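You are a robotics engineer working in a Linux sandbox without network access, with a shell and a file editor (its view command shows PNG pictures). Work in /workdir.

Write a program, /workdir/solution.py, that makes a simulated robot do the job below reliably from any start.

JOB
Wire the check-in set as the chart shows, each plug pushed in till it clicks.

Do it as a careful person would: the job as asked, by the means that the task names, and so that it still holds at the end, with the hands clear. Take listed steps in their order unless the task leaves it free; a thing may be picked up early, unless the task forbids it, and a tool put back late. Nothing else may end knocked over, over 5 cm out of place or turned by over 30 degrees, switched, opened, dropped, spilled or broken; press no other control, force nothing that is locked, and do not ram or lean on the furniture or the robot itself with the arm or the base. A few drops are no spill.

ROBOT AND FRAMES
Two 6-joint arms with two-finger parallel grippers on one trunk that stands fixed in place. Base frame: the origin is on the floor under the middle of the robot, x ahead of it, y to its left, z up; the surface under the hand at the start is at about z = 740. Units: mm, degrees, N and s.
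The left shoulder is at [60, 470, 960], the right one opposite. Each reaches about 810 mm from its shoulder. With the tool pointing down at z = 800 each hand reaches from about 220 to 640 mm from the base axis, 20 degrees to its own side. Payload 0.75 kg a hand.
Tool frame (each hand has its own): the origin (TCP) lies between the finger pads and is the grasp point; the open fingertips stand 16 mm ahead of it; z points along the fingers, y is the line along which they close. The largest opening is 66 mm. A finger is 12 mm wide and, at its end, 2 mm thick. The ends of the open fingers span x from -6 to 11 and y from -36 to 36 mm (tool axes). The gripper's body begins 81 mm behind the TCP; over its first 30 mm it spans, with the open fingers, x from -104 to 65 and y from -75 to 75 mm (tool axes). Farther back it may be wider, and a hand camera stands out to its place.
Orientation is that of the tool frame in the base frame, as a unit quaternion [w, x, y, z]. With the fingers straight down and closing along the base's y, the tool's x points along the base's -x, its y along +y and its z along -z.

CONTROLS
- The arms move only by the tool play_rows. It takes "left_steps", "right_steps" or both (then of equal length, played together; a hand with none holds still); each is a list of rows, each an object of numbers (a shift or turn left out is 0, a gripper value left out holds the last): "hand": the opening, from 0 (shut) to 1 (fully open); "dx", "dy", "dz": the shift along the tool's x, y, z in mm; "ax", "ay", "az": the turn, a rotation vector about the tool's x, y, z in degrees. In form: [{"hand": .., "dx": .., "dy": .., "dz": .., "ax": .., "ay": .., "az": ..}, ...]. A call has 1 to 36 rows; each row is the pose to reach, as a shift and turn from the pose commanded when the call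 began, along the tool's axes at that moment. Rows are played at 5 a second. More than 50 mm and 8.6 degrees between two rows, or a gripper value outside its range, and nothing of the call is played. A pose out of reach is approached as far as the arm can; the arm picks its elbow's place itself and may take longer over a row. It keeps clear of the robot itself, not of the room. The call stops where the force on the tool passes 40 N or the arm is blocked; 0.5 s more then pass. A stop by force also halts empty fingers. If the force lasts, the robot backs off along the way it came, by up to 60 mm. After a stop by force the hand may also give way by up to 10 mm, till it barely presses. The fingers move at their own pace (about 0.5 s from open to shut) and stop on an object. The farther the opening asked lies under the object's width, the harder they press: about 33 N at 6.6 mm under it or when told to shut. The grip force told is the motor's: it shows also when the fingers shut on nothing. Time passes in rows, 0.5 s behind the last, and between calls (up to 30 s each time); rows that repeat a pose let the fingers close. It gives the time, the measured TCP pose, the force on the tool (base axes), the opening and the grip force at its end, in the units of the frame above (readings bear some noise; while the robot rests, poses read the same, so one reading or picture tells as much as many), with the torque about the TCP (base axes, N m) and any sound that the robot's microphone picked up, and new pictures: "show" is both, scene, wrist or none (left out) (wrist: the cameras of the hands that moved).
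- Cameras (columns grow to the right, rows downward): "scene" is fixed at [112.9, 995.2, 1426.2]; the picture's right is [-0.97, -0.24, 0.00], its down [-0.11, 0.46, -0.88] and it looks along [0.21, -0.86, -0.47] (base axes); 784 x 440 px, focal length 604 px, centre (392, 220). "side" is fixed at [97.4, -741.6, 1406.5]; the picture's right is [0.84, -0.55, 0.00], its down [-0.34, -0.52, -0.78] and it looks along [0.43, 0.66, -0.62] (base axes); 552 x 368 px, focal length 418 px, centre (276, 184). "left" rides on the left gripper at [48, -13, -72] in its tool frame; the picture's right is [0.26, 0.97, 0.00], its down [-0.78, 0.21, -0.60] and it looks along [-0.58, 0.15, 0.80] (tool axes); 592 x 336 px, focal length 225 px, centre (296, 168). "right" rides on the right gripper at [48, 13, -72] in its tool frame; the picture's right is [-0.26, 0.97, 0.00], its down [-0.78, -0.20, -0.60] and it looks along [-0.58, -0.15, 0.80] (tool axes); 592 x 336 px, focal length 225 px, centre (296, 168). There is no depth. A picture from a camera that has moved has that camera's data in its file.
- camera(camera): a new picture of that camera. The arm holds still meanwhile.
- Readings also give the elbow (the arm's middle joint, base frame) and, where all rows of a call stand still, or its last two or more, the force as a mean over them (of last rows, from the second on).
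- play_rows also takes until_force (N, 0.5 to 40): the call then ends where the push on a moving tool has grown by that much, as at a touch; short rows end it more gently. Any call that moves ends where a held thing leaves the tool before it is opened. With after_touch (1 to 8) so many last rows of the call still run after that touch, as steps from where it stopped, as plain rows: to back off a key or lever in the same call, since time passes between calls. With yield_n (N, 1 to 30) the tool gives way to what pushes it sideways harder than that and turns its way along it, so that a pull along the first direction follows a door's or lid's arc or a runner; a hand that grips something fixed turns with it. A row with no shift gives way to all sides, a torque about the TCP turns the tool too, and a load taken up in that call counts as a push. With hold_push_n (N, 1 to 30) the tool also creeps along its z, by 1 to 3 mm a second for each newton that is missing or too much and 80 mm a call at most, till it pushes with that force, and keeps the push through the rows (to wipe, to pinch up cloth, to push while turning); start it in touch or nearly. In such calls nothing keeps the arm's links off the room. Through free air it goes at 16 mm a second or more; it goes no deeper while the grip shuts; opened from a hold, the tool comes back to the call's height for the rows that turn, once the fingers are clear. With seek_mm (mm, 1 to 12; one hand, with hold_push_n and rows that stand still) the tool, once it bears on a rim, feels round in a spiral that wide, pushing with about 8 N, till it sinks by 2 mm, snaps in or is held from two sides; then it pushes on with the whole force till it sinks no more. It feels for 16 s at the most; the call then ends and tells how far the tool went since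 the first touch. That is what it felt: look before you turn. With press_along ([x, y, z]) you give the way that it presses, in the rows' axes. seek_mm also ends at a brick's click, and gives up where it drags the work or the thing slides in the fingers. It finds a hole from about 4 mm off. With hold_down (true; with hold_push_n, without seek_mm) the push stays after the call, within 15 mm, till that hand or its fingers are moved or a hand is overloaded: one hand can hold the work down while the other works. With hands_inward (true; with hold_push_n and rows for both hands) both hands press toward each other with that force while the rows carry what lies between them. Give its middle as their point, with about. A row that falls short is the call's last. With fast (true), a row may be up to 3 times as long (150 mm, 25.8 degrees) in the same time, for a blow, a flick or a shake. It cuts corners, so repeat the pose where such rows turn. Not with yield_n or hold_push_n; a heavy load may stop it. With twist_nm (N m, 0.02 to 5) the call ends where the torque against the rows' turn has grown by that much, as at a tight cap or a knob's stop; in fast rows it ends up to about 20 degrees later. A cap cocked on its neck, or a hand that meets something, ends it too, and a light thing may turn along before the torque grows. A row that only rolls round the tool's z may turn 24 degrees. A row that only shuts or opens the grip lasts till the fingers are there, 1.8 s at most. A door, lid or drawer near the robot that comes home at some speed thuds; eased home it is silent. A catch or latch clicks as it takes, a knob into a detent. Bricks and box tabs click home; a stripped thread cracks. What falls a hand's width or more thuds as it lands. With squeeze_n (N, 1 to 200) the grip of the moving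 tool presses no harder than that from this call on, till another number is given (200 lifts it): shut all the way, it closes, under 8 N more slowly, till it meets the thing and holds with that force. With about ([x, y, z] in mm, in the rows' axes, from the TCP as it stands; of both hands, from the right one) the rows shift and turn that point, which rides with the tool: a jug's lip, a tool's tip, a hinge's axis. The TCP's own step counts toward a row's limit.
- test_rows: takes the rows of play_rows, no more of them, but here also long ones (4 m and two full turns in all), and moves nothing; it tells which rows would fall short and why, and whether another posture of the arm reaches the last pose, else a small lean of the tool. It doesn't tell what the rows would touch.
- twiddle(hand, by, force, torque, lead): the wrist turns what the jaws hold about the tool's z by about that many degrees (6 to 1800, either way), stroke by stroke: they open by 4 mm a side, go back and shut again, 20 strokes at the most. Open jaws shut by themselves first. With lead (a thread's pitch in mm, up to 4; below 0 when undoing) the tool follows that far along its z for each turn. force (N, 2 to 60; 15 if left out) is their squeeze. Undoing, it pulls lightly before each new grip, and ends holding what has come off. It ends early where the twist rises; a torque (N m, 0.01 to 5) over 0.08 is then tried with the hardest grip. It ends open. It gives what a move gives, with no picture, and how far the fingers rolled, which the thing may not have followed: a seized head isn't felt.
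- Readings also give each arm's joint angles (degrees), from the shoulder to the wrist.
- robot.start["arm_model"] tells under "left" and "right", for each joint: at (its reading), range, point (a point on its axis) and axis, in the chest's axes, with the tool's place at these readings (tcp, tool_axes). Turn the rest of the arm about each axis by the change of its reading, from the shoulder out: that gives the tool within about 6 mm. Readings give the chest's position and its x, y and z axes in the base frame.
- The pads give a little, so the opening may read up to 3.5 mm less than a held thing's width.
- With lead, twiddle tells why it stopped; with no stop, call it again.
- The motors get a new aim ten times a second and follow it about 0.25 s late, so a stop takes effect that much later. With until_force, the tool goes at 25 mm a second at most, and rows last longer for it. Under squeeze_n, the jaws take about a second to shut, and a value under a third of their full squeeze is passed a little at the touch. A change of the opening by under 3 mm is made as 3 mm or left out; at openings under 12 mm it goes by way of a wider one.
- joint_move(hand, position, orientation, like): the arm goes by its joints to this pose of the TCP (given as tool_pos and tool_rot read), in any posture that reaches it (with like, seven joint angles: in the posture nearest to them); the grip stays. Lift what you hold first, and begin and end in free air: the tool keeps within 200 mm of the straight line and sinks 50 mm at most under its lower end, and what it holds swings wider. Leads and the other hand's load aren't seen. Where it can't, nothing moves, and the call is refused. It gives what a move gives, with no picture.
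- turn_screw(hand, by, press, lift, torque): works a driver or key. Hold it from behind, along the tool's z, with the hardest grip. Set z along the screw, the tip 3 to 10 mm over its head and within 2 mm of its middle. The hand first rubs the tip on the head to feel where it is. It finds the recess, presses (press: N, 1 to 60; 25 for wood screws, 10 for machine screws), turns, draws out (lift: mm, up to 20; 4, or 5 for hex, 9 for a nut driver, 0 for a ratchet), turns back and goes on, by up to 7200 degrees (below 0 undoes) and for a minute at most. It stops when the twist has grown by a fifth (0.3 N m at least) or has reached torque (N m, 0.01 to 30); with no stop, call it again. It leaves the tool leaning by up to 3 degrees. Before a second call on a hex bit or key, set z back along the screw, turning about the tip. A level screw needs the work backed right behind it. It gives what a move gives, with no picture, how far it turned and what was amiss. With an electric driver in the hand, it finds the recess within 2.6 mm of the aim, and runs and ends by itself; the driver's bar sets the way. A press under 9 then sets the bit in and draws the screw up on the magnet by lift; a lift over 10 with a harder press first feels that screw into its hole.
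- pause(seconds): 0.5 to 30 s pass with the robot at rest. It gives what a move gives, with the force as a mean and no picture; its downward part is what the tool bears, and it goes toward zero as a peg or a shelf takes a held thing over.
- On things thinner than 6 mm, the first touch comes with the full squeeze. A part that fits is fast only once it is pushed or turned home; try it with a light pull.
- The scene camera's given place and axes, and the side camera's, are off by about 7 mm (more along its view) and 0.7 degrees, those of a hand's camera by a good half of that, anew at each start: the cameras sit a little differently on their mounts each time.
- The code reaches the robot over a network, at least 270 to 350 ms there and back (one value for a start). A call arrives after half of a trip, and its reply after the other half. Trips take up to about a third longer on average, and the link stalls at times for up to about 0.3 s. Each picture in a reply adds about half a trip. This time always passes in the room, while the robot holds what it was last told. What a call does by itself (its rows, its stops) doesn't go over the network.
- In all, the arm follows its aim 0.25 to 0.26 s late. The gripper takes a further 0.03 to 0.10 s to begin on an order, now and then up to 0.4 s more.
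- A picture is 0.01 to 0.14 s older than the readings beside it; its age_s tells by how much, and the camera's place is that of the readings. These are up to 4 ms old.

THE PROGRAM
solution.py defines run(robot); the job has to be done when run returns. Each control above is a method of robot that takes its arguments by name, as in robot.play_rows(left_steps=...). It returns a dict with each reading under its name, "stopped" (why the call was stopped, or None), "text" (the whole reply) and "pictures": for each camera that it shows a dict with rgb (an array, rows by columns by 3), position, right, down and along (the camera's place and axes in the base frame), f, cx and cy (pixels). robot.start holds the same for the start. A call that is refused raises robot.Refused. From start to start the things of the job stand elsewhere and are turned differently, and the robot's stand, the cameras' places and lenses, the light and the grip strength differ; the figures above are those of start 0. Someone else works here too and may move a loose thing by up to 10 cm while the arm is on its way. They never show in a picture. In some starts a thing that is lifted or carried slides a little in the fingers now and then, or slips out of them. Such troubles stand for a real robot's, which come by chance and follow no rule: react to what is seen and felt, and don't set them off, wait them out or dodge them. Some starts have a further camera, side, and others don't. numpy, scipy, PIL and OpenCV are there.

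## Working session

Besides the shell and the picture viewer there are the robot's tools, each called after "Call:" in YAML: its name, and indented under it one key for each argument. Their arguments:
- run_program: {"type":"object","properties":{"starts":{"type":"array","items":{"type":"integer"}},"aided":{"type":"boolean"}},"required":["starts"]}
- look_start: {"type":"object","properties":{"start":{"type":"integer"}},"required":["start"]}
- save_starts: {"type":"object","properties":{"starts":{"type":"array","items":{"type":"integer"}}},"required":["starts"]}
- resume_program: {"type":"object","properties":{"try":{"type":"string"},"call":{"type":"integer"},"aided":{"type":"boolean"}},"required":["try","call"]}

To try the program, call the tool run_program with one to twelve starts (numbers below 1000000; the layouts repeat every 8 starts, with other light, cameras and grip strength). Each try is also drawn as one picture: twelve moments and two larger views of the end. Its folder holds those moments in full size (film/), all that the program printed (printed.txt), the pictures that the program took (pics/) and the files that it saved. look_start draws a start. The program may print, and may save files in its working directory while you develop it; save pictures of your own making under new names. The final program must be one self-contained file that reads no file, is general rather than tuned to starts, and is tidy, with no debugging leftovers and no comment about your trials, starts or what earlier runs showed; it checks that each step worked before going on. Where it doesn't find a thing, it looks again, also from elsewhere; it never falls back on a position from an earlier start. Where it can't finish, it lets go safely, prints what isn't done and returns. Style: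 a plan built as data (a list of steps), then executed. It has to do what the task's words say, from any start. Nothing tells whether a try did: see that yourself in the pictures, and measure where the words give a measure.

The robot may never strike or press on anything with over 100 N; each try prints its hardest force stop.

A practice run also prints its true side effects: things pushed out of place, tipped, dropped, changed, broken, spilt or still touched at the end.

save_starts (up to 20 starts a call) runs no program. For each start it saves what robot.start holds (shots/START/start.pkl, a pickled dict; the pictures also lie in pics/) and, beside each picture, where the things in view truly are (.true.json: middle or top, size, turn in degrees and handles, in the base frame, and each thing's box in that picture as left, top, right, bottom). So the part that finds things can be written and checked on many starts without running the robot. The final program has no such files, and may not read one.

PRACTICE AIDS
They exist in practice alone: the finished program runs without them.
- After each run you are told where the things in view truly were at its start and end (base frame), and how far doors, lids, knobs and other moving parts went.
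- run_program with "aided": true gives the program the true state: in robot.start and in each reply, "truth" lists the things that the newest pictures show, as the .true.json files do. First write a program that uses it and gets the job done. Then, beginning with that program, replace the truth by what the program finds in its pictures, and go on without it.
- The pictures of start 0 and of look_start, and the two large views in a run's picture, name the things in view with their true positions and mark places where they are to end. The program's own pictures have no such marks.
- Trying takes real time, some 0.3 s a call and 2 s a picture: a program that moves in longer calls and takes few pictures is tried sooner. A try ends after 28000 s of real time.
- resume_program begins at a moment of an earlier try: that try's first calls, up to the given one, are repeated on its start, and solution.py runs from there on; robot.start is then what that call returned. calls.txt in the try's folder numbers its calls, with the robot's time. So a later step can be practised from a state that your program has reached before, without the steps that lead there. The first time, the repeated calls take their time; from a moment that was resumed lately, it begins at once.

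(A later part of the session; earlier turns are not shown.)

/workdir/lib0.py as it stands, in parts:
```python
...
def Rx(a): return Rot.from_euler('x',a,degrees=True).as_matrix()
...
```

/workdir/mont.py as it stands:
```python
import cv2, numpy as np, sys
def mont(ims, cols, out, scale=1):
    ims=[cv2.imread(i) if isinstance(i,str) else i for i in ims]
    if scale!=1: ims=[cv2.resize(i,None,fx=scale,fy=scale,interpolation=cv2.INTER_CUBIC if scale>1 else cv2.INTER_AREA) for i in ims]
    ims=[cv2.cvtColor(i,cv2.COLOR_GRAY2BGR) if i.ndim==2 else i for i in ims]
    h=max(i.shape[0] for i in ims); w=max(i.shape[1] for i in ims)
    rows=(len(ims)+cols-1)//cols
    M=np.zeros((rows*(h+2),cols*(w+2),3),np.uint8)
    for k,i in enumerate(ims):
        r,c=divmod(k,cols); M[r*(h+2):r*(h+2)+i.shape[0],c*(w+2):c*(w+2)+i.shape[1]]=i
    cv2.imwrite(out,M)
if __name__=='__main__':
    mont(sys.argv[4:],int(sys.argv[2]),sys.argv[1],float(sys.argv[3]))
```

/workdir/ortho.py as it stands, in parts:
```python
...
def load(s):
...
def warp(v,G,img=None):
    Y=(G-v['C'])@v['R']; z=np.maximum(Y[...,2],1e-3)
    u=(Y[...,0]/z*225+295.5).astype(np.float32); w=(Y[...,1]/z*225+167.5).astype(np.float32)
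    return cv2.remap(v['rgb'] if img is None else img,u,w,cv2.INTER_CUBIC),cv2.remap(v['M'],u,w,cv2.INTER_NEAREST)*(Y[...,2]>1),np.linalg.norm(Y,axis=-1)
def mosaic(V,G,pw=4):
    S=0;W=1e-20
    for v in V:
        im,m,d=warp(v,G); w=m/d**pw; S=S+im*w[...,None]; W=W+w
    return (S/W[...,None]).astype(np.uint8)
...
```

View /workdir/v/a.png

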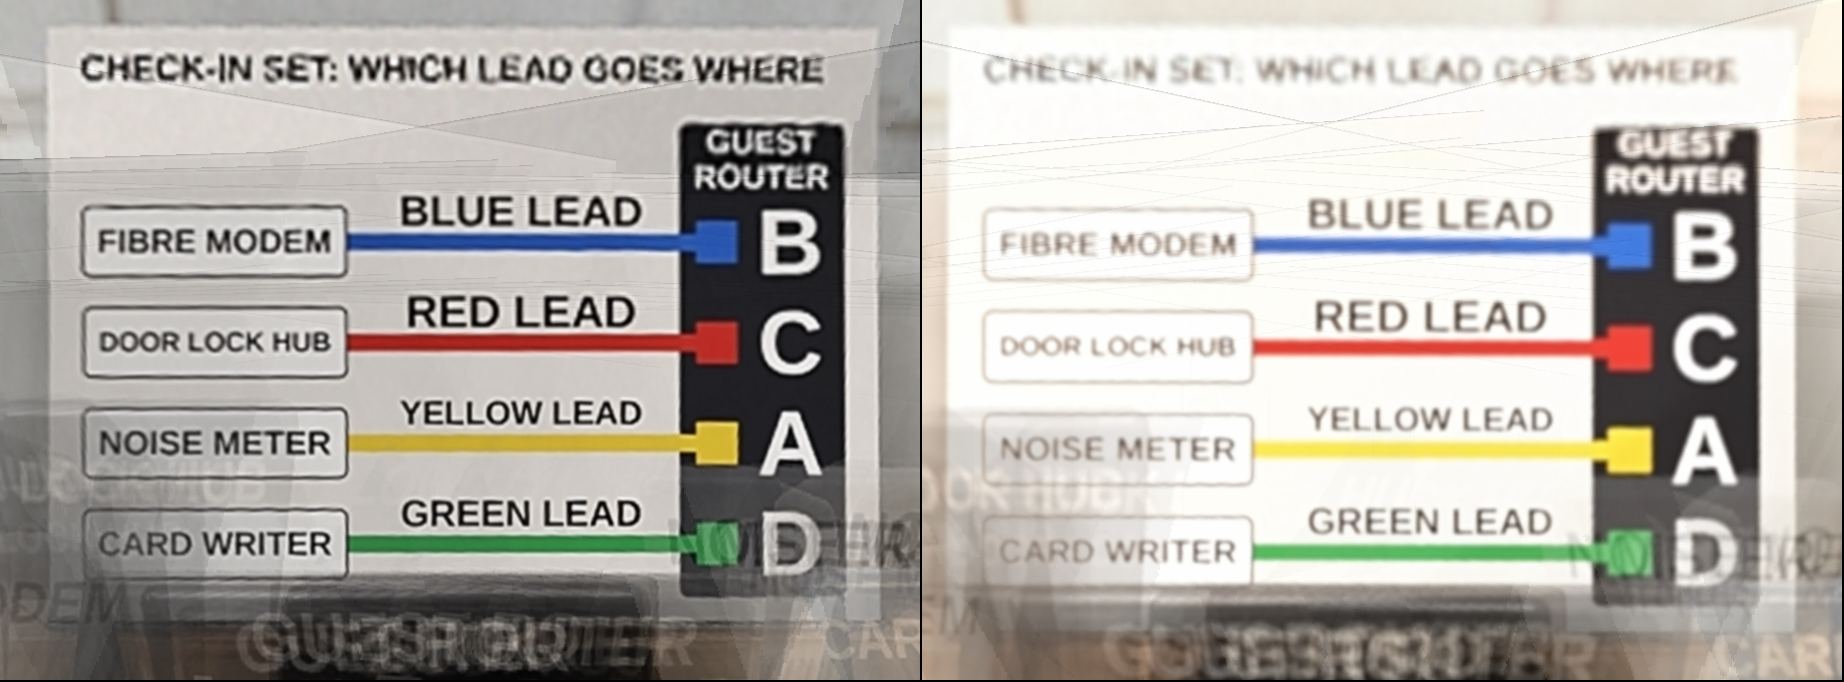

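View /workdir/v/b.png

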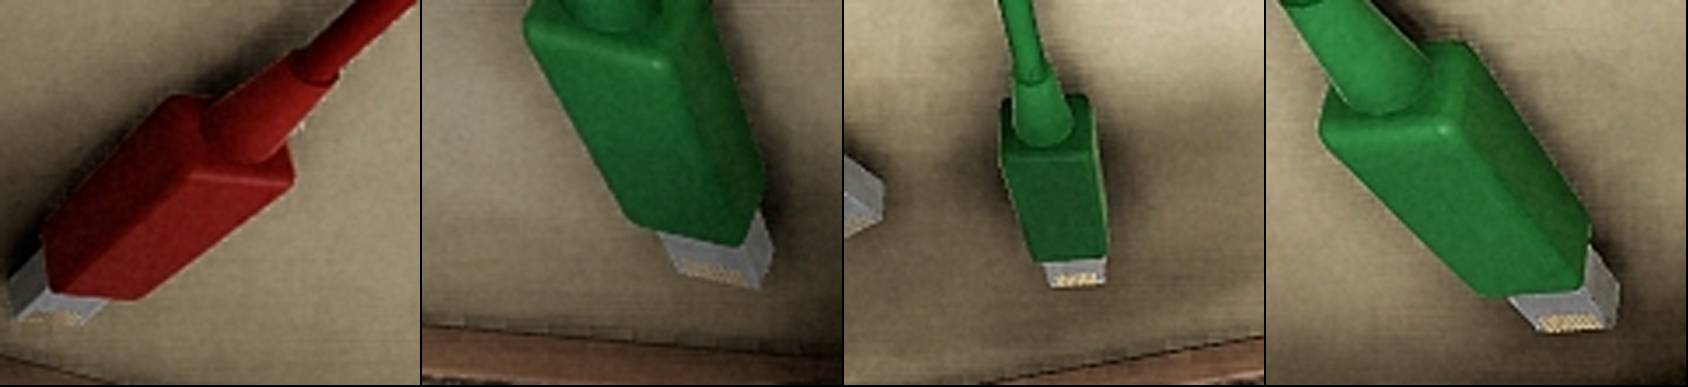

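```bash
cd /workdir; cat > fitfont.py <<'E'
from ortho import *
import json
FONT={
'A':(72,[[11,4,34,64,38,64,61,4],[20,23,52,23]]),
'B':(72,[[13,5,13,63,45,63,56,57,56,45,44,35,14,35],[44,35,59,28,60,14,48,6,13,5]]),
'C':(72,[[61,51,53,62,38,65,21,60,11,44,11,25,21,9,38,4,53,8,62,19]]),
'D':(72,[[13,5,13,63,38,63,54,56,61,42,61,27,54,13,38,6,13,5]]),
'E':(67,[[56,63,13,63,13,5,58,5],[14,35,53,35]]),
'F':(61,[[53,63,13,63,13,4],[14,31,51,31]]),
'G':(78,[[62,52,54,62,39,65,21,60,11,44,11,25,21,9,39,4,54,7,65,14,65,30,46,30]]),
'H':(72,[[14,4,14,65],[58,4,58,65],[14,35,58,35]]),
'I':(28,[[14,4,14,65]]),
'K':(72,[[14,4,14,65],[57,65,16,27],[31,38,60,4]]),
'L':(61,[[13,65,13,5,53,5]]),
'M':(83,[[13,4,13,64,19,64,42,5,64,64,70,64,70,4]]),
'N':(72,[[13,4,13,64,17,64,55,5,59,5,59,65]]),
'O':(78,[[39,65,21,60,11,44,11,25,21,9,39,4,57,9,67,25,67,44,57,60,39,65]]),
'R':(72,[[13,4,13,63,47,63,59,55,59,41,46,32,14,32],[42,31,60,4]]),
'S':(67,[[54,54,47,63,33,65,19,62,12,51,19,40,47,31,56,20,49,8,33,4,18,7,10,16]]),
'T':(61,[[6,63,55,63],[31,63,31,4]]),
'U':(72,[[13,65,13,22,20,9,36,4,52,9,59,22,59,65]]),
'W':(94,[[8,65,24,5,28,5,47,64,66,5,70,5,86,65]]),
'Y':(67,[[12,65,33,31,55,65],[33,31,33,4]]),
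' ':(28,[])}
def draw(img,text,cx,base,em,wid,ppm,x0,z0,font=FONT,pen=12.5):
    tot=sum(font[c][0] for c in text); x=-tot/2; SS=3
    m=np.zeros((img[0]*SS,img[1]*SS),np.uint8)
    for c in text:
        for s in font[c][1]:
            P=np.array(s,float).reshape(-1,2); u=cx+(P[:,0]+x)*wid/tot; v=base+P[:,1]*em/100
            Q=np.c_[(u-x0)*ppm*SS-.5,(z0-v)*ppm*SS-.5]
            cv2.polylines(m,[np.round(Q*16).astype(np.int32)],False,255,int(round(pen*em/100*ppm*SS)),cv2.LINE_AA,4)
        x+=font[c][0]
    return cv2.resize(m.astype(np.float32)/255,(img[1],img[0]),interpolation=cv2.INTER_AREA)
def norm(a): a=a-a.mean(); return a/np.linalg.norm(a)
if __name__=='__main__':
  from scipy.optimize import minimize
  ims=[]
  for s,sc in ((1,1.012),(3,.9894)):
    V,X=load(s)
    for v in V: v['C']=v['C']*sc
    X=X*sc
    k=0.4*2002/1814
    px={1:[263,519,764,863,962,1060,1304,1559],3:[231,495,743,844,945,1045,1293,1555]}[s]; py={1:192,3:882-681}[s]
    S=[]
    for p in px:
        u0=(p*k-400)*sc; z0=(130-py*k)*sc
        u,z=np.meshgrid(u0+np.arange(-12,12.01,.1),z0+np.arange(10,-10.01,-.1)); im=mosaic(V,np.stack([0*u,-u,z],-1),8); ims.append(im[...,::-1]); g=im.mean(2)
        r=cv2.matchTemplate(g.astype(np.float32),g[::-1,::-1][25:-25,25:-25].astype(np.float32),cv2.TM_CCOEFF_NORMED); j,i=np.unravel_index(r.argmax(),r.shape)
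        S.append((u0+(i-25)*.05,z0-(j-25)*.05))
    S=np.array(S); c=S[2:6].mean(0); sl=np.polyfit(S[:,0],S[:,1],1)[0]; print('sockets',(S-c).T,c,sl)
    R=Rx(-np.degrees(sl)); O=np.array([0,-c[0],c[1]])
    for v in V: v['C']=(v['C']-O)@R; v['R']=R.T@v['R']
    X=(X-O)@R; S=S-c
    P=X[(X[:,0]>150)&(X[:,0]<330)&(X[:,2]>30)]; x0=np.median(P[:,0]-P[:,2]*np.tan(np.radians(30))); print('chart x at socket height',x0)
    pickle.dump(V,open(f'views{s}.pkl','wb'))
    lab=[('FIBRE MODEM',0,38.7,11.3,81),('OUT',0,13.7,13,27),('DOOR LOCK HUB',1,59,9,74),('NET',1,13.7,13,27),('GUEST ROUTER',None,28,13.7,108)]+[(c,2+i,11,20,14.4) for i,c in enumerate('ABCD')]+[('NOISE METER',6,48.5,10.8,75),('NET',6,13.7,13,27),('CARD WRITER',7,33.5,11.5,82),('NET',7,13.7,13,27)]
    for t,i,b,em,w in lab:
        cx=0 if i is None else S[i,0]; ppm=4; x0=cx-w/2-2; z0=b+em*.7+2.5; sh=(int((em*.7+5)*ppm),int((w+4)*ppm))
        u,z=np.meshgrid(x0+(np.arange(sh[1])+.5)/ppm,z0-(np.arange(sh[0])+.5)/ppm); g=norm(cv2.GaussianBlur(mosaic(V,np.stack([0*u,-u,z],-1),8).mean(2),(0,0),1))
        f=lambda p:-abs((norm(cv2.GaussianBlur(draw(sh,t,*p,ppm,x0,z0),(0,0),1.5))*g).sum())
        p0=np.array([cx,b,em,w]); r=minimize(f,p0,method='Nelder-Mead',options=dict(initial_simplex=np.r_[[p0],p0+np.eye(4)*.6],xatol=.02,fatol=1e-4))
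        print(t,r.x-[cx,0,0,0],round(r.x[3]/sum(FONT[c][0] for c in t)*100,2),round(-r.fun,3))
  mont(ims,8,'v/a.png')
E
python3 fitfont.py
```

```text
[-15.37   0.01  -0.  ]
sockets [[-290.05 -175.54  -66.18  -22.05   22.13   66.11  174.87  288.84]
 [   0.6     0.5    -0.15   -0.     -0.05    0.2     0.05    0.95]] [ 2.7  45.78] 0.0001838326335110493
chart x at socket height 158.83309856189874
FIBRE MODEM [-0.07 39.45 10.99 80.65] 11.34 0.957
OUT [-0.12 14.31 13.   27.43] 13.0 0.97
DOOR LOCK HUB [-0.07 59.71  8.65 73.94] 8.65 0.968
NET [-0.06 14.26 13.41 27.1 ] 13.55 0.965
GUEST ROUTER [ -0.15  28.17  13.46 107.77] 13.56 0.978
A [ 0.13 11.35 20.22 14.84] 20.61 0.978
B [ 0.09 11.39 20.09 14.33] 19.91 0.963
C [-0.15 11.49 19.47 13.87] 19.26 0.965
D [-0.04 11.59 20.05 14.2 ] 19.73 0.974
NOISE METER [-0.24 49.08 10.76 74.1 ] 10.74 0.958
NET [-0.47 13.84 13.62 26.81] 13.4 0.907
CARD WRITER [-0.61 34.17 11.23 79.16] 11.15 0.918
NET [-0.42 14.44 13.34 26.82] 13.41 0.94
[-9.53  0.02  0.  ]
sockets [[-289.77 -174.41  -66.04  -21.97   22.04   65.97  174.34  288.77]
 [   0.11    0.16    0.11    0.06   -0.09   -0.09   -0.19   -0.24]] [-5.15 41.17] -0.0007514676215875521
chart x at socket height 159.51405825935205
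FIBRE MODEM [ 0.07 39.26 10.96 80.6 ] 11.34 0.972
OUT [-0.   13.87 13.   27.46] 13.01 0.969
DOOR LOCK HUB [-0.14 59.78  8.77 74.35] 8.7 0.974
NET [-0.07 13.92 13.7  27.29] 13.65 0.986
GUEST ROUTER [ -0.15  28.12  13.67 107.64] 13.54 0.976
A [ 0.06 11.46 20.68 15.02] 20.85 0.981
B [ 0.01 11.4  20.33 14.41] 20.01 0.985
C [-0.18 11.54 19.39 14.  ] 19.45 0.981
D [-0.08 11.31 20.39 14.16] 19.66 0.984
NOISE METER [ 0.   48.82 10.75 74.01] 10.73 0.961
NET [-0.01 13.63 13.43 26.81] 13.41 0.968
CARD WRITER [-0.36 33.86 11.35 80.01] 11.27 0.977
NET [-0.34 13.81 13.68 27.19] 13.6 0.991
```

View /workdir/v/a.png

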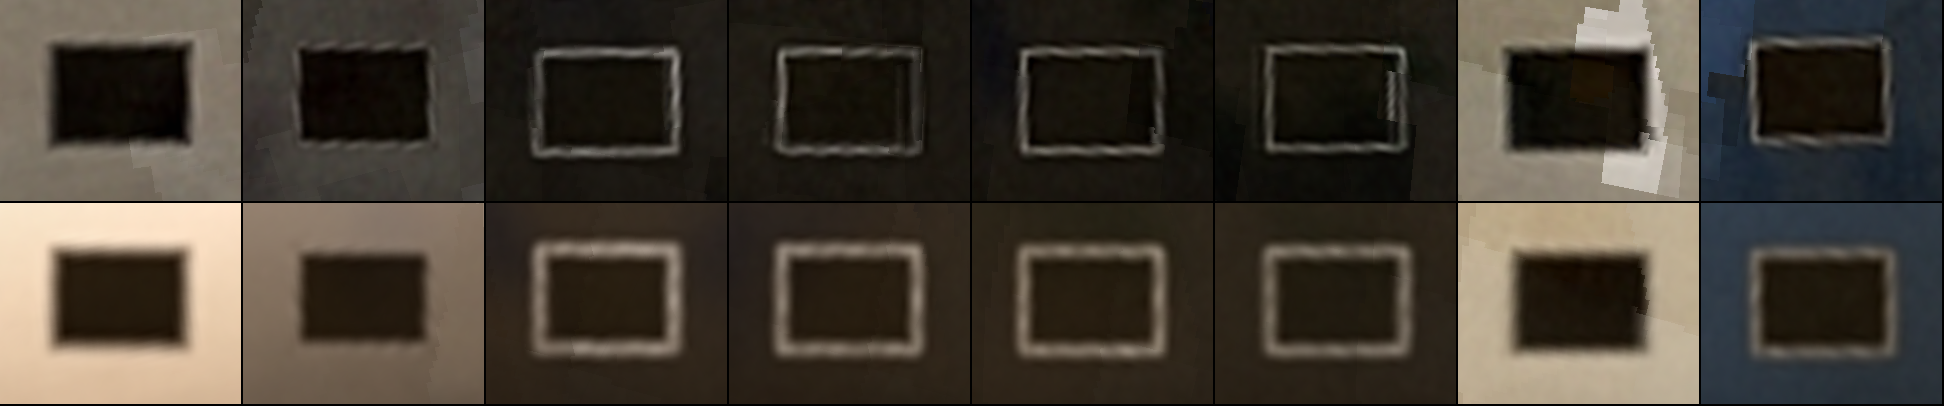

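```bash
cd /workdir; python3 - <<'E'
from fitfont import *
from scipy.optimize import minimize
from scipy.signal import find_peaks
def edges(prof,t,n=2,line=False):
    if line: d=-prof.mean(1); d=d-np.median(d)
    else: d=np.linalg.norm(np.gradient(cv2.GaussianBlur(prof.astype(float),(1,9),2),axis=0),axis=1)
    k=find_peaks(d,distance=10)[0]; k=np.sort(k[np.argsort(-d[k])[:n]]); return t[k]
for s in (1,3):
    V=pickle.load(open(f'views{s}.pkl','rb')); print('START',s)
    def ch(u,t): return np.stack([159.2+t*.5,-u,t*.8660],-1)
    if s==1: 
        u,t=np.meshgrid(np.arange(-230,230,.5),np.arange(340,0,-.5)); cv2.imwrite('v/a.png',mosaic(V,ch(u,t))[...,::-1])
    t=np.arange(20,340,.1)
    for u0,n,l in ((0,12,0),(127,8,0),(187,2,0),(200,1,0),(-182,8,1)):
        u,tt=np.meshgrid(u0+np.arange(-2,2,.5),t); print('u',u0,edges(mosaic(V,ch(u,tt)).mean(1),t,n,l))
    u=np.arange(-225,225,.1)
    for t0,n,l in ((139,4,0),(120,9,0),(120,2,1)):
        tt,uu=np.meshgrid(t0+np.arange(-1,1,.5),u if not l else u[:2200]); print('t',t0,edges(mosaic(V,ch(uu,tt)).mean(1),u,n,l))
    for i,(a,b,c) in enumerate([('FIBRE MODEM','BLUE LEAD','B'),('DOOR LOCK HUB','RED LEAD','C'),('NOISE METER','YELLOW LEAD','A'),('CARD WRITER','GREEN LEAD','D')]):
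        y=215.5-51*i
        for tx,cx,w,dy in ((a,-126,119,0),(b,29,123,15),(c,165,33,0)):
            em=w/sum(FONT[c][0] for c in tx)*100; b=y+dy-em*.344
            ppm=3; x0=cx-w/2-2; z0=b+em*.7+2.5; sh=(int((em*.7+5)*ppm),int((w+4)*ppm))
            uu,z=np.meshgrid(x0+(np.arange(sh[1])+.5)/ppm,z0-(np.arange(sh[0])+.5)/ppm); g=norm(cv2.GaussianBlur(mosaic(V,ch(uu,z),4).mean(2),(0,0),1))
            f=lambda p:-abs((norm(cv2.GaussianBlur(draw(sh,tx,*p,ppm,x0,z0),(0,0),2))*g).sum())
            p0=np.array([cx,b,em,w]); r=minimize(f,p0,method='Nelder-Mead',options=dict(initial_simplex=np.r_[[p0],p0+np.eye(4)*.8],xatol=.03,fatol=1e-4))
            print(tx,'u %.2f mid %.2f em %.2f %.2f'%(r.x[0],r.x[1]+.344*r.x[2],r.x[2],r.x[3]/sum(FONT[c][0] for c in tx)*100),round(-r.fun,3),end=' | ')
        print()
    for c,w in ((-290,44),(-174.5,41),(0,98),(174.5,41),(289,43)):
        u=np.arange(c-w-8,c+w+8,.1); z,uu=np.meshgrid(np.arange(-18,-10,.5),u); e=edges(mosaic(V,np.stack([0*uu,-uu,z],-1),6).mean(1),u,2)
        z=np.arange(-50,85,.1); uu,zz=np.meshgrid(c+w-6+np.arange(-1,1,.5),z); e2=edges(mosaic(V,np.stack([0*uu,-uu,zz],-1),6).mean(1),z,5)
        print(c,e-c,e2)
    # board edges per view
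    for v in V[1:16:2]:
        z=np.arange(-75,-22,.1); yy,zz=np.meshgrid(175+np.arange(-25,25,1),z); im,m,d=warp(v,np.stack([0*yy,yy,zz],-1))
        if m.mean()>.6: print(v['C'],edges((im*m[...,None]).sum(1)/(m.sum(1)[:,None]+1e-6),z,3))
E
```

```text
START 1
u 0 [ 61.5  70.3  75.2  77.2  80.7  82.8  85.8  88.  163.6 172.1 178.  227.1]
u 127 [106.4 127.7 263.5 266.7 272.4 275.3 278.2 299.9]
u 187 [277.8 313. ]
u 200 [250.7]
u -182 [ 20.1  22.6  29.2  33.7 120.2 164.6 218.7 223.5]
t 139 [-30.4 108.3 191.9 208.8]
t 120 [-79.4 -76.9 -71.6 -69.1 155.4 162.  166.8 173.3 192.1]
t 120 [-89.4 -78. ]
FIBRE MODEM u -127.14 mid 219.03 em 16.66 16.68 0.973 | BLUE LEAD u 31.94 mid 231.13 em 22.35 21.77 0.376 | B u 164.31 mid 218.72 em 46.88 47.01 0.971 | 
DOOR LOCK HUB u -127.02 mid 168.24 em 13.75 13.73 0.974 | RED LEAD u 32.32 mid 180.42 em 22.88 23.17 0.379 | C u 164.43 mid 167.92 em 46.68 44.81 0.969 | 
NOISE METER u -127.09 mid 117.21 em 17.02 17.08 0.942 | YELLOW LEAD u 28.02 mid 132.46 em 17.13 16.86 0.935 | A u 164.43 mid 117.37 em 48.33 47.61 0.959 | 
CARD WRITER u -127.03 mid 66.25 em 17.14 16.76 0.833 | GREEN LEAD u 31.62 mid 78.39 em 20.93 18.84 0.351 | D u 164.51 mid 66.37 em 48.83 45.34 0.897 | 
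-290 [-45.   45.9] [-26.6  39.2  44.2  46.9  52.8]
-174.5 [-41.9  39.2] [59.9 65.3 72.  74.  77.1]
0 [-97.8 100.7] [42.8 58.3 65.6 80.8 82.5]
174.5 [-40.9  41.4] [49.  53.1 55.  56.2 64.7]
289 [-44.5  40.7] [34.9 38.2 40.7 42.1 50.9]
[-221.02    5.99  158.22] [-41.5 -31.5 -29.5]
[-181.51   48.98   60.69] [-41.7 -31.7 -30.1]
[-175.54  231.63   68.49] [-40.3 -28.9 -27. ]
[-115.24  255.04   51.21] [-40.2 -28.5 -27.4]
[-116.29  160.44   50.38] [-40.  -28.4 -27.2]
[-117.6    54.49   48.42] [-41.5 -31.3 -29.9]
START 3
u 0 [ 60.4  68.4  73.5  81.1  86.1 161.3 169.3 172.9 211.5 212.6 219.3 278.6]
u 127 [103.9 126.  205.1 241.7 248.7 253.7 258.5 271.1]
u 187 [272.4 274. ]
u 200 [277.4]
u -182 [20.8 22.7 24.6 27.7 29.  33.  34.  35.5]
t 139 [-210.3  109.2  191.7  209.3]
t 120 [-125.3  -78.   108.8  138.3  155.9  163.2  165.8  173.   191.6]
t 120 [-123.9 -115.7]
FIBRE MODEM u -125.71 mid 216.15 em 15.16 16.58 0.908 | BLUE LEAD u 28.73 mid 231.08 em 20.40 21.44 0.949 | B u 164.52 mid 215.60 em 46.88 47.64 0.944 | 
DOOR LOCK HUB u -125.84 mid 165.89 em 12.90 13.72 0.924 | RED LEAD u 28.69 mid 180.69 em 21.76 22.76 0.931 | C u 164.48 mid 165.09 em 46.70 44.70 0.947 | 
NOISE METER u -125.92 mid 115.32 em 16.25 17.01 0.835 | YELLOW LEAD u 28.64 mid 130.10 em 15.98 16.79 0.948 | A u 164.50 mid 114.68 em 47.87 49.54 0.953 | 
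CARD WRITER u -126.04 mid 64.76 em 15.55 16.66 0.653 | GREEN LEAD u 28.60 mid 79.70 em 17.99 18.57 0.939 | D u 164.90 mid 64.24 em 47.07 46.43 0.915 | 
-290 [-44.8  46.5] [-29.8 -28.1  42.6  44.2  46.5]
-174.5 [-46.4 -42. ] [59.6 61.  65.9 72.  74.1]
0 [ 99.8 101.2] [42.4 43.5 44.8 79.2 80.9]
174.5 [-41.2  41.6] [49.  53.1 54.8 55.8 64.5]
289 [-45.1  43.4] [34.2 38.7 40.3 41.9 50.3]
[-213.28   99.99  198.56] [-41.7 -32.7 -29.3]
[-227.24   -7.93  155.61] [-41.1 -31.5 -29. ]
[-187.95   33.54   58.54] [-41.2 -29.5 -26.8]
[-187.36  214.81   69.48] [-41.5 -29.4 -27. ]
[-124.02  240.6    52.71] [-41.7 -30.  -28.6]
[-123.17  145.53   50.56] [-41.2 -29.4 -28. ]
[-122.42   40.81   48.26] [-41.  -31.1 -29.2]
```

```bash
cd /workdir; python3 - <<'E'
import pickle,cv2,numpy as np
from mont import mont
L=pickle.load(open('runs/004_start3/log.pkl','rb'))
ims=[]
for n,k,o in L:
    if k and k.get('tag')=='fing' and k['h']=='left' and k['left_steps'][0]['hand'] in (1,.45,.21,0):
        im=o['pictures']['left']['rgb'][...,::-1]; im=(255*(im/255.)**.55).astype(np.uint8)
        im=cv2.resize(im,None,fx=1.6,fy=1.6,interpolation=cv2.INTER_CUBIC)[130:]; ims.append(im); print(o['left_opening'])
mont(ims,2,'v/b.png')
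E
```

```text
66.0
30.0
13.9
0.0
```

View /workdir/v/b.png

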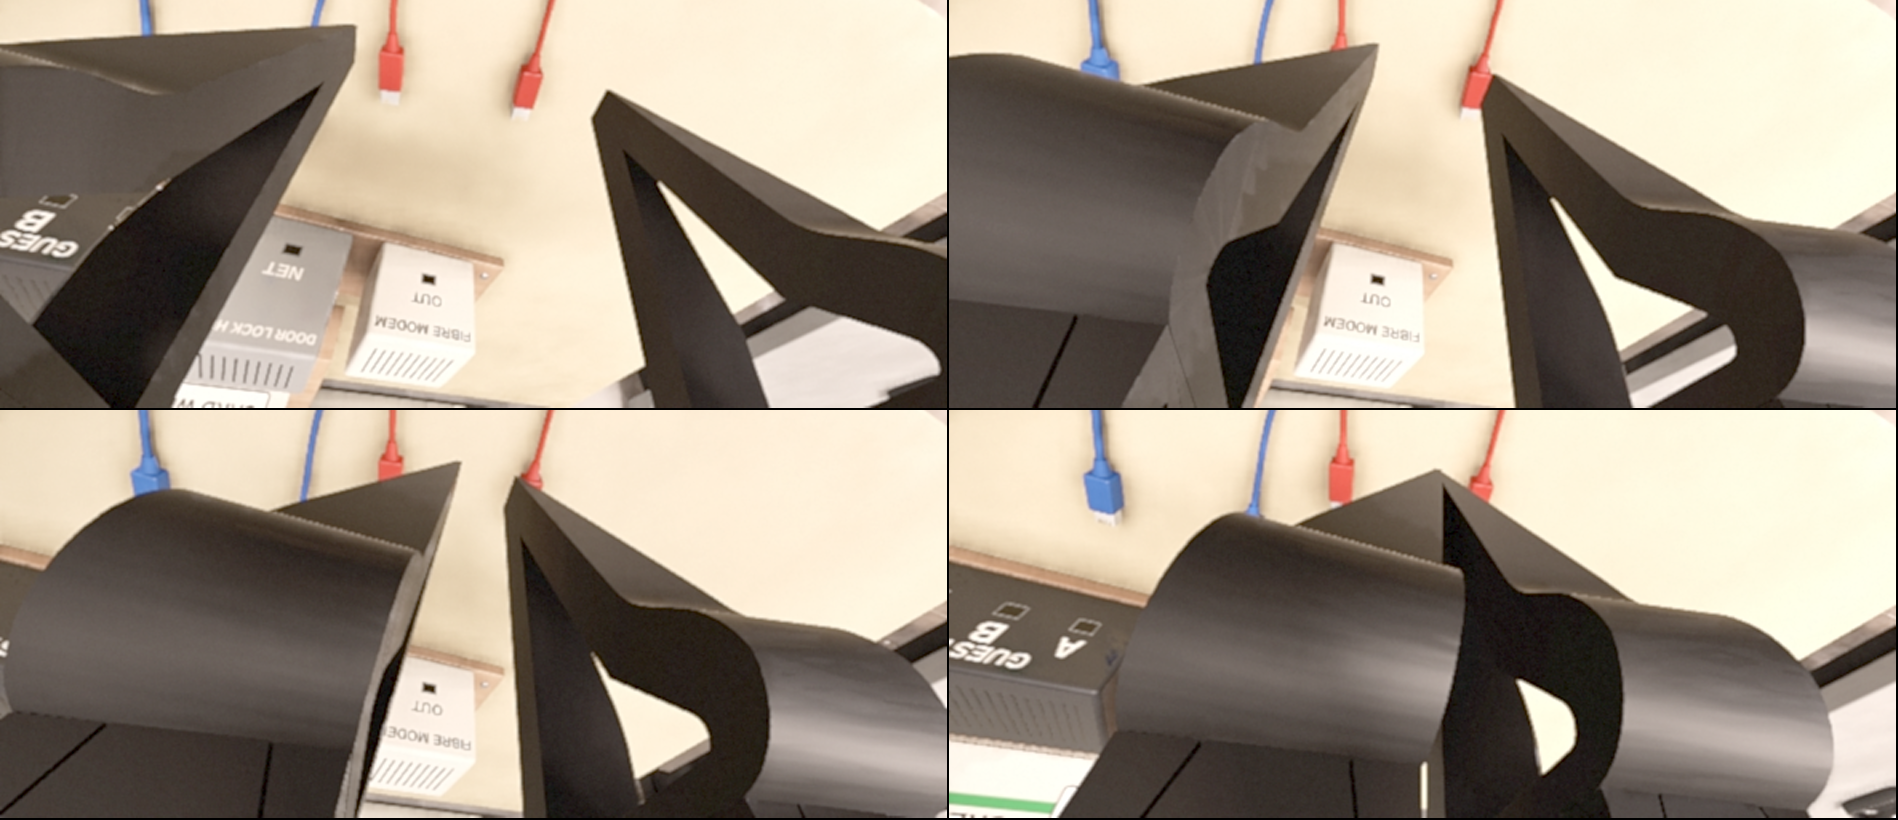

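```bash
cd /workdir; mkdir -p src; cat > src/a_geom.py <<'E'
import itertools
from dataclasses import dataclass, field

import cv2
import numpy as np
from scipy.spatial.transform import Rotation

# ---------------------------------------------------------------------------
# Poses (4 x 4 matrices, mm) and cameras
# ---------------------------------------------------------------------------

DEG = np.pi / 180


def pose(position=(0, 0, 0), yaw=0.0, pitch=0.0, roll=0.0):
    """A pose from a place and angles in degrees; a positive pitch dips the x axis."""
    T = np.eye(4)
    T[:3, :3] = Rotation.from_euler("ZYX", [yaw, pitch, roll], degrees=True).as_matrix()
    T[:3, 3] = position
    return T


def angles(T):
    """Yaw, pitch and roll of a pose, in degrees."""
    return Rotation.from_matrix(T[:3, :3]).as_euler("ZYX", degrees=True)


def inv(T):
    out = np.eye(4)
    out[:3, :3] = T[:3, :3].T
    out[:3, 3] = -T[:3, :3].T @ T[:3, 3]
    return out


def apply(T, points):
    return np.asarray(points, float) @ T[:3, :3].T + T[:3, 3]


def from_twist(twist):
    """A pose from a shift (mm) and a rotation vector (radians)."""
    T = np.eye(4)
    T[:3, :3] = cv2.Rodrigues(np.asarray(twist[3:], float))[0]
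    T[:3, 3] = twist[:3]
    return T


def to_twist(T):
    return np.r_[T[:3, 3], Rotation.from_matrix(T[:3, :3]).as_rotvec()]


def spread(mm, degrees):
    """The covariance of a twist with these standard deviations."""
    return np.diag(np.r_[np.broadcast_to(mm, 3), np.broadcast_to(degrees, 3) * DEG] ** 2)


def block(xs, ys, zs):
    return np.array(list(itertools.product(xs, ys, zs)), float)


class Picture:
    """A picture with its lens. Points are given in the camera's own frame."""

    def __init__(self, data):
        self.rgb = np.asarray(data["rgb"], np.float32)
        self.grey = self.rgb.mean(axis=2)
        self.shape = self.grey.shape
        self.f = float(data["f"])
        self.centre = np.array([data["cx"] - 0.5, data["cy"] - 0.5])
        self.in_base = pose(data["position"])
        axes = np.column_stack([data["right"], data["down"], data["along"]])
        self.in_base[:3, :3] = Rotation.from_matrix(axes).as_matrix()

    def project(self, points):
        return self.f * points[..., :2] / np.maximum(points[..., 2:], 2.0) + self.centre

    def rays(self, pixels):
        flat = (np.asarray(pixels, float) - self.centre) / self.f
        return np.concatenate([flat, np.ones_like(flat[..., :1])], axis=-1)

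    def cover(self, T, solids, grow=0):
        """The pixels hidden by convex solids whose frame has the pose T in the camera's."""
        mask = np.zeros(self.shape, np.uint8)
        for solid in solids:
            points = apply(T, solid)
            if points[:, 2].max() > 2:
                hull = cv2.convexHull(np.round(self.project(points) * 4).astype(np.int32))
                cv2.fillConvexPoly(mask, hull, 1, shift=2)
        return widen(mask, grow)

    def outline(self, T, solids, step=2.0):
        """Points along the outer outline of convex solids: in 3-D, as pixels, their normals and solids."""
        hulls = []
        for solid in solids:
            pixels = self.project(apply(T, solid))
            order = cv2.convexHull(pixels.astype(np.float32), returnPoints=False)[:, 0]
            sides = np.roll(pixels[order], -1, axis=0) - pixels[order]
            lengths = np.linalg.norm(sides, axis=1) + 1e-9
            normals = sides[:, ::-1] * [1, -1] / lengths[:, None]
            hulls.append((solid[order], lengths, normals, (normals * pixels[order]).sum(axis=1)))
        found = []
        for index, (corners, lengths, normals, _) in enumerate(hulls):
            run = np.r_[0, np.cumsum(np.minimum(lengths, 600))]
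            at = np.interp(np.arange(step / 2, run[-1], step), run, np.arange(len(run)))
            side, part = at.astype(int), (at % 1)[:, None]
            points = corners[side] * (1 - part) + np.roll(corners, -1, axis=0)[side] * part
            pixels = self.project(apply(T, points))
            keep = np.all((pixels > 2) & (pixels < np.array(self.shape[::-1]) - 3), axis=1)
            for other, (_, _, walls, offsets) in enumerate(hulls):
                if other != index:
                    keep &= (pixels @ walls.T - offsets).max(axis=1) > 1.0
            found.append((points[keep], pixels[keep], normals[side][keep], np.full(keep.sum(), index)))
        return [np.concatenate(parts) for parts in zip(*found)]


def widen(mask, pixels):
    disc = cv2.getStructuringElement(cv2.MORPH_ELLIPSE, (2 * pixels + 1,) * 2)
    return cv2.dilate(mask.astype(np.uint8), disc) > 0


def sample(image, pixels):
    """An image's values at a list or a grid of pixels; zero outside it."""
    pixels = np.asarray(pixels, np.float32)
    if not pixels.size:
        return np.zeros(pixels.shape[:-1] + image.shape[2:], np.float32)
    grid = np.clip(pixels if pixels.ndim == 3 else pixels[:, None], -9, 9999)
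    values = cv2.remap(image.astype(np.float32, copy=False), grid, None, cv2.INTER_LINEAR)
    return values if pixels.ndim == 3 else values[:, 0]


def find_edges(image, pixels, normals, reach):
    """Where an image falls most steeply along each normal: the offset in pixels and the slope."""
    steps = np.arange(-reach - 1.5, reach + 1.6, 0.5)
    lines = pixels[:, None] + steps[:, None] * normals[:, None]
    aside = (normals[:, ::-1] * [1, -1])[:, None]
    profile = sum(sample(image, lines + k * aside) for k in (-1, 0, 1)) / 3
    slope = (profile[:, :-4] - profile[:, 4:]) / 2
    best = np.argmax(slope[:, 1:-1] * (1 - 0.4 * (steps[3:-3] / reach) ** 2), axis=1) + 1
    before, peak, after = (slope[np.arange(len(best)), best + k] for k in (-1, 0, 1))
    fine = np.clip((after - before) / np.maximum(2 * (2 * peak - before - after), 1e-9), -1, 1)
    return steps[best + 2] + 0.5 * fine, peak


def fit_pose(picture, T, points, pixels, weights, prior, covariance):
    """Robustly refine T, the pose of a thing in the camera's frame, so that its points fall on the pixels.

    Each weight (1 x 2 or 2 x 2) turns a pixel error into standard deviations; the covariance is
    that of the prior pose, in the thing's frame. Gives the pose, its covariance and each point's error.
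    """
    stiffness = np.linalg.inv(covariance)
    hessian = stiffness
    for _ in range(6):
        seen = apply(T, points)
        depth = np.maximum(seen[:, 2], 2.0)
        lens = np.zeros((len(points), 2, 3))
        lens[:, 0, 0] = lens[:, 1, 1] = picture.f / depth
        lens[:, :, 2] = -picture.f * seen[:, :2] / depth[:, None] ** 2
        shift = weights @ lens @ T[:3, :3]
        jacobian = np.concatenate([shift, np.cross(points[:, None], shift)], axis=2)
        error = (weights @ (pixels - picture.project(seen))[..., None])[..., 0]
        trust = 1 / (1 + (error ** 2).sum(axis=1) / 3)
        hessian = stiffness + np.einsum("n,nki,nkj->ij", trust, jacobian, jacobian)
        pull = np.einsum("n,nki,nk->i", trust, jacobian, error) + stiffness @ to_twist(inv(T) @ prior)
        T = T @ from_twist(np.linalg.solve(hessian, pull))
    error = (weights @ (pixels - picture.project(apply(T, points)))[..., None])[..., 0]
    return T, np.linalg.inv(hessian), np.linalg.norm(error, axis=1)


def tool_pose(reading, side):
    w, x, y, z = reading[side + "_tool_rot"]
    T = pose(reading[side + "_tool_pos"])
    T[:3, :3] = Rotation.from_quat([x, y, z, w]).as_matrix()
    return T


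E
cat > fitfing.py <<'E'
exec(open('src/a_geom.py').read())
import pickle
from mont import mont
from scipy.optimize import least_squares
np.set_printoptions(suppress=True,linewidth=200,precision=2)
D=[]
for s in (1,3):
    for n,k,o in pickle.load(open(f'runs/004_start{s}/log.pkl','rb')):
        if k and k.get('tag')=='fing': D.append((s,k['h'],o))
for s in range(16):
    o=pickle.load(open(f'shots/{s}/start.pkl','rb'))
    for h in ('left','right'): D.append((s,h,o))
keys=sorted(set((s,h) for s,h,o in D))
nom={h:from_twist(np.mean([to_twist(inv(Picture(o['pictures'][h]).in_base)@tool_pose(o,h)) for s,hh,o in D if hh==h],0)) for h in ('left','right')}
print({h:(inv(T)[:3,3],angles(inv(T))) for h,T in nom.items()})
P=Picture(D[0][2]['pictures']['left']); Tc=inv(nom['left'])
def tri(obs,sg):
    A=np.zeros((3,3));b=np.zeros(3)
    for u,v,op in obs:
        r=Tc[:3,:3]@P.rays([u/1.6,(v+130)/1.6]); r/=np.linalg.norm(r); M=np.eye(3)-np.outer(r,r); A+=M; b+=M@(Tc[:3,3]-[0,sg*op/2,0])
    return np.linalg.solve(A,b)
print(tri([(608,91,66),(541,75,30),(515,68,13.9)],1),tri([(593,119,66),(504,100,13.9)],1),tri([(803,228,66),(696,206,30),(635,193,13.9),(573,185,0)],1),tri([(355,27,66),(428,44,30),(461,53,13.9)],-1))
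def onplane(u,v,y):
    r=Tc[:3,:3]@P.rays([u/1.6,(v+130)/1.6]); return Tc[:3,3]+r*(y-Tc[1,3])/r[1]
for u,v in [(696,206),(780,220),(835,265),(855,330),(845,400),(570,405)]: print(onplane(u,v,15))
def solids(p,op):
    xa,xb,t0,x1,x2,t1,cx,cz,r,t2,x3,t3,zt,t4=p
    a=np.linspace(-100,100,11)*DEG
    tip=np.r_[block([xa,xb],[0,t0],[zt]),block([x1],[0,t4],[-30]),block([x2],[0,t1],[-30])]
    kn=np.r_[[[cx+r*np.cos(t),y,cz+r*np.sin(t)] for t in a for y in (0,t2)]]
    bl=np.r_[block([x1,x2-5],[0,t3],[-30]),block([-20,x3],[0,t3],[-75])]
    return [(S+[0,op/2,0])*[1,sg,1] for sg in (1,-1) for S in (tip,kn,bl)]
if __name__=='__main__':
    import sys
    p=np.array(eval(sys.argv[1]),float); p0=p.copy(); C=np.zeros((len(keys),6))
    pics=[Picture(o['pictures'][h]) for s,h,o in D]
    for it,reach in enumerate([14,14,10,8,6,4,3,3][:int(sys.argv[2])]):
        H=np.diag(np.r_[np.full(len(p),1/5.**2),np.tile(1/np.r_[[2.3]*3,[.25*DEG]*3]**2,len(keys))]); g=-H@np.r_[p-p0,C.ravel()]; E=[]
        for (s,h,o),pic in zip(D,pics):
            k=keys.index((s,h)); op=o[h+'_opening']; T=from_twist(C[k])@nom[h]; S=solids(p,op)
            X,uv,n,idx=pic.outline(T,S,4); off,sl=find_edges(-pic.grey,uv,n,reach); ok=(sl>20); X,uv,n,idx,off=X[ok],uv[ok],n[ok],idx[ok],off[ok]
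            def dist(p,c):
                d=np.zeros(len(uv))
                for i,so in enumerate(solids(p,op)):
                    px=pic.project(apply(from_twist(c)@nom[h],so)); px=px[cv2.convexHull(px.astype(np.float32),returnPoints=False)[:,0]]; e=np.roll(px,-1,0)-px; nn=e[:,::-1]*[1,-1]/np.linalg.norm(e,axis=1)[:,None]
                    if (idx==i).any(): d[idx==i]=-(uv[idx==i]@nn.T-(nn*px).sum(1)).max(1)
                return d
            d0=dist(p,C[k]); J=np.zeros((len(uv),len(g)))
            for j in range(len(p)): J[:,j]=(dist(p+np.eye(len(p))[j]*1e-2,C[k])-d0)/1e-2
            for j in range(6): e=1e-2 if j<3 else 1e-4; J[:,len(p)+6*k+j]=(dist(p,C[k]+np.eye(6)[j]*e)-d0)/e
            sg=reach/4; w=1/(sg**2+off**2)/3; H+=J.T@(J*w[:,None]); g+=J.T@(w*off); E+=list(off)
        d=np.linalg.solve(H,g); p+=d[:len(p)]; C+=d[len(p):].reshape(-1,6); print(np.median(np.abs(E)),p)
    print(C[:,:3].std(0),C[:,3:].std(0)/DEG, abs(C[:,:3]).max(0), C[::2,:3].mean(0),C[1::2,:3].mean(0))
    ims=[]
    for i in (12,14,16,18,20,22):
        s,h,o=D[i]; im=np.ascontiguousarray(o['pictures'][h]['rgb'][...,::-1]); X,uv,n,idx=pics[i].outline(from_twist(C[keys.index((s,h))])@nom[h],solids(p,o[h+'_opening']),4)
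        for u in uv: cv2.circle(im,tuple(np.round(u).astype(int)),1,(0,255,0),-1)
        ims.append(im[90:])
    mont(ims,3,'v/a.png')
E
python3 fitfing.py "[-6,6,2,-12,20,15,15,-45,15,15,20,15,16,15]" 0
```

```text
{'left': (array([ 47.96, -13.47, -72.11]), array([ 75.14,  -0.01, -36.66])), 'right': (array([ 48.43,  11.85, -72.76]), array([104.85,   0.03, -36.63]))}
[11.9  -0.27 11.34] [ 2.3   0.42 11.87] [ 22.51   6.15 -41.21] [11.66 -0.11 13.02]
[ 27.64  15.   -47.3 ]
[ 33.1  15.  -53.6]
[ 33.88  15.   -58.05]
[ 32.09  15.   -61.43]
[ 28.8   15.   -64.07]
[ -6.46  15.   -54.06]
[0. 0. 0.] [0. 0. 0.] [0. 0. 0.] [0. 0. 0.] [0. 0. 0.]
```

View /workdir/v/a.png

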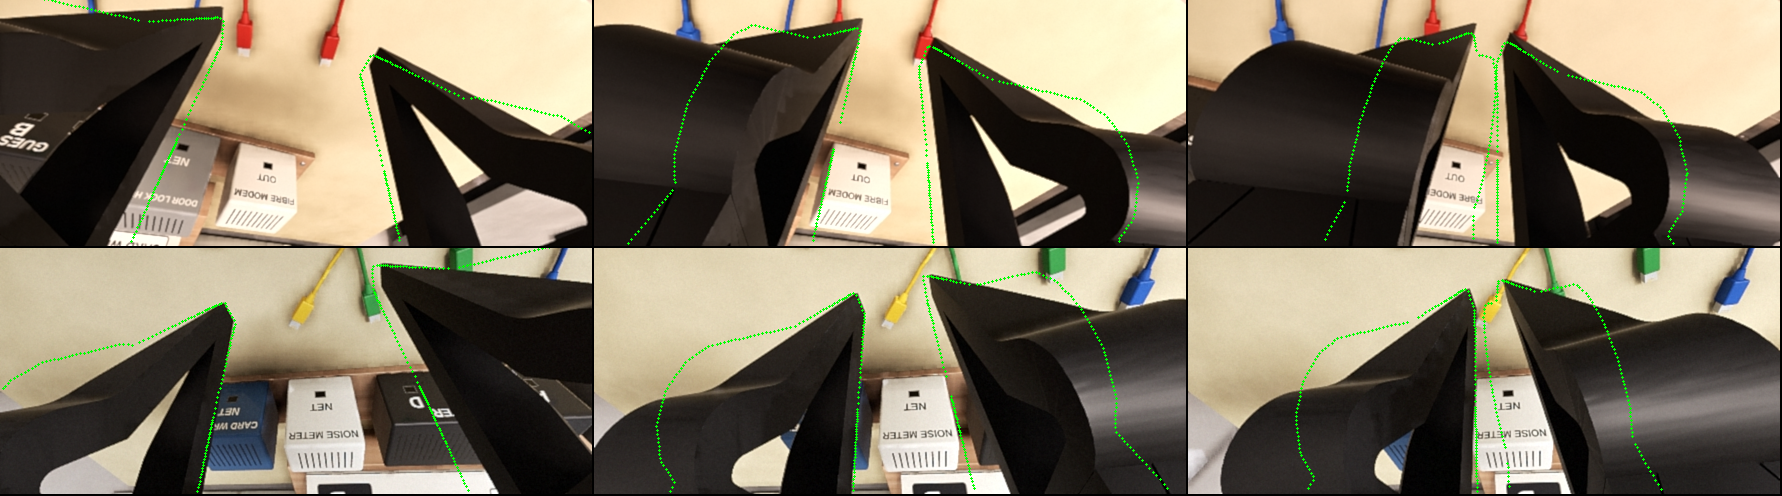

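```bash
cd /workdir; python3 - <<'E'
s=open('fitfing.py').read()
a=s.index('for u,v in [(696'); b=s.index("if __name__")
s=s[:a]+'''def solids(p,op):
    xa,xb,t0,zt,x1,y1,x2,y2,x3,y3,cx,cz,r,ya,yb,x4,y4,y5,dz=p
    a=np.linspace(-100,100,11)*DEG
    tip=np.r_[block([xa,xb],[0,t0],[zt]),[[x1,y1,-42],[x1,y1+3,-42],[x2,y2,-42],[x3,y3,-42]]]
    kn=np.r_[[[cx+r*np.cos(t),y,z+r*np.sin(t)] for t in a for y,z in ((ya,cz),(yb,cz+dz))]]
    bl=np.r_[block([x1,x2-5],[y1+.5,y3-3],[-42]),block([x1-3,x4],[y4,y5],[-75])]
    return [(S+[0,op/2,0])*[1,sg,1] for sg in (1,-1) for S in (tip,kn,bl)]
'''+s[b:]
s=s.replace("[14,14,10,8,6,4,3,3]","[20,20,20,14,14,14,10,10,8,6,4,3,3]")
open('fitfing.py','w').write(s)
E
python3 - <<'E'
from fitfing import *
for s,h,o in D[::6][:4]+D[24:]: print(s,h,inv(inv(Picture(o['pictures'][h]).in_base)@tool_pose(o,h))[:3,3],end='; ')
for u,v in [(696,206),(780,220),(835,265),(855,330),(845,400),(570,405)]: print(onplane(u,v,21))
for u,v in [(178,80),(100,110),(20,200),(10,270),(30,305)]: print(onplane(u,v,-30))
E
python3 fitfing.py "[0,10,2,13,-10,5,22,6,22,22,17,-53,12,6,24,20,6,24,0]" 13 | tail -3
```

```text
{'left': (array([ 47.96, -13.47, -72.11]), array([ 75.14,  -0.01, -36.66])), 'right': (array([ 48.43,  11.85, -72.76]), array([104.85,   0.03, -36.63]))}
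[11.9  -0.27 11.34] [ 2.3   0.42 11.87] [ 22.51   6.15 -41.21] [11.66 -0.11 13.02]
1 left [ 48.08 -13.6  -72.16]; 1 right [ 48.7   11.79 -72.86]; 3 left [ 47.88 -13.46 -72.14]; 3 right [ 48.5   12.02 -72.83]; 0 left [ 48.1  -13.5  -72.15]; 0 right [ 48.32  11.98 -72.45]; 1 left [ 48.16 -13.38 -72.58]; 1 right [ 48.48  12.02 -72.87]; 2 left [ 47.9  -13.57 -72.24]; 2 right [ 48.15  11.72 -72.98]; 3 left [ 47.86 -13.24 -72.21]; 3 right [ 48.32  11.67 -72.61]; 4 left [ 48.06 -13.38 -72.38]; 4 right [ 48.5   11.84 -72.47]; 5 left [ 47.97 -13.54 -72.31]; 5 right [ 48.47  11.72 -72.68]; 6 left [ 48.13 -13.49 -72.14]; 6 right [ 48.3   11.81 -72.94]; 7 left [ 48.   -13.44 -72.22]; 7 right [ 48.38  12.08 -72.85]; 8 left [ 48.06 -13.44 -72.42]; 8 right [ 48.47  11.67 -72.81]; 9 left [ 48.4  -13.49 -72.29]; 9 right [ 48.05  11.57 -72.65]; 10 left [ 47.73 -13.58 -72.24]; 10 right [ 48.45  11.67 -72.85]; 11 left [ 48.3  -13.49 -72.35]; 11 right [ 48.53  11.58 -72.74]; 12 left [ 45.86 -12.96 -68.96]; 12 right [ 48.37  11.83 -72.78]; 13 left [ 48.25 -13.76 -72.38]; 13 right [ 49.68  12.05 -72.07]; 14 left [ 48.17 -13.34 -72.5 ]; 14 right [ 48.5   11.72 -72.77]; 15 left [ 47.94 -13.45 -72.11]; 15 right [ 48.49  12.02 -72.63]; [ 23.36  21.   -42.07]
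[ 29.96  21.   -49.7 ]
[ 30.91  21.   -55.09]
[ 28.75  21.   -59.17]
[ 24.76  21.   -62.38]
[-17.92  21.   -50.25]
[ 31.66 -30.   -50.01]
[ 32.99 -30.   -55.88]
[ 31.33 -30.   -60.86]
[ 28.54 -30.   -62.61]
[ 25.94 -30.   -62.89]
0.23222747445106506 [ -0.58   8.99   1.81  15.59 -21.76   5.68  12.63   4.32  20.59  27.01  18.01 -51.17  10.17   6.97  26.07  11.     4.53  24.     1.28]
0.2034788578748703 [ -0.6    8.99   1.83  15.58 -21.74   5.69  15.09   4.66  20.57  27.06  17.94 -51.17  10.21   7.    26.13   7.6    4.46  24.     1.3 ]
[1.47 2.86 5.08] [0.22 0.16 0.2 ] [ 3.08  8.94 12.38] [-0.61  0.49  1.57] [-0.4  -0.16 -1.25]
```

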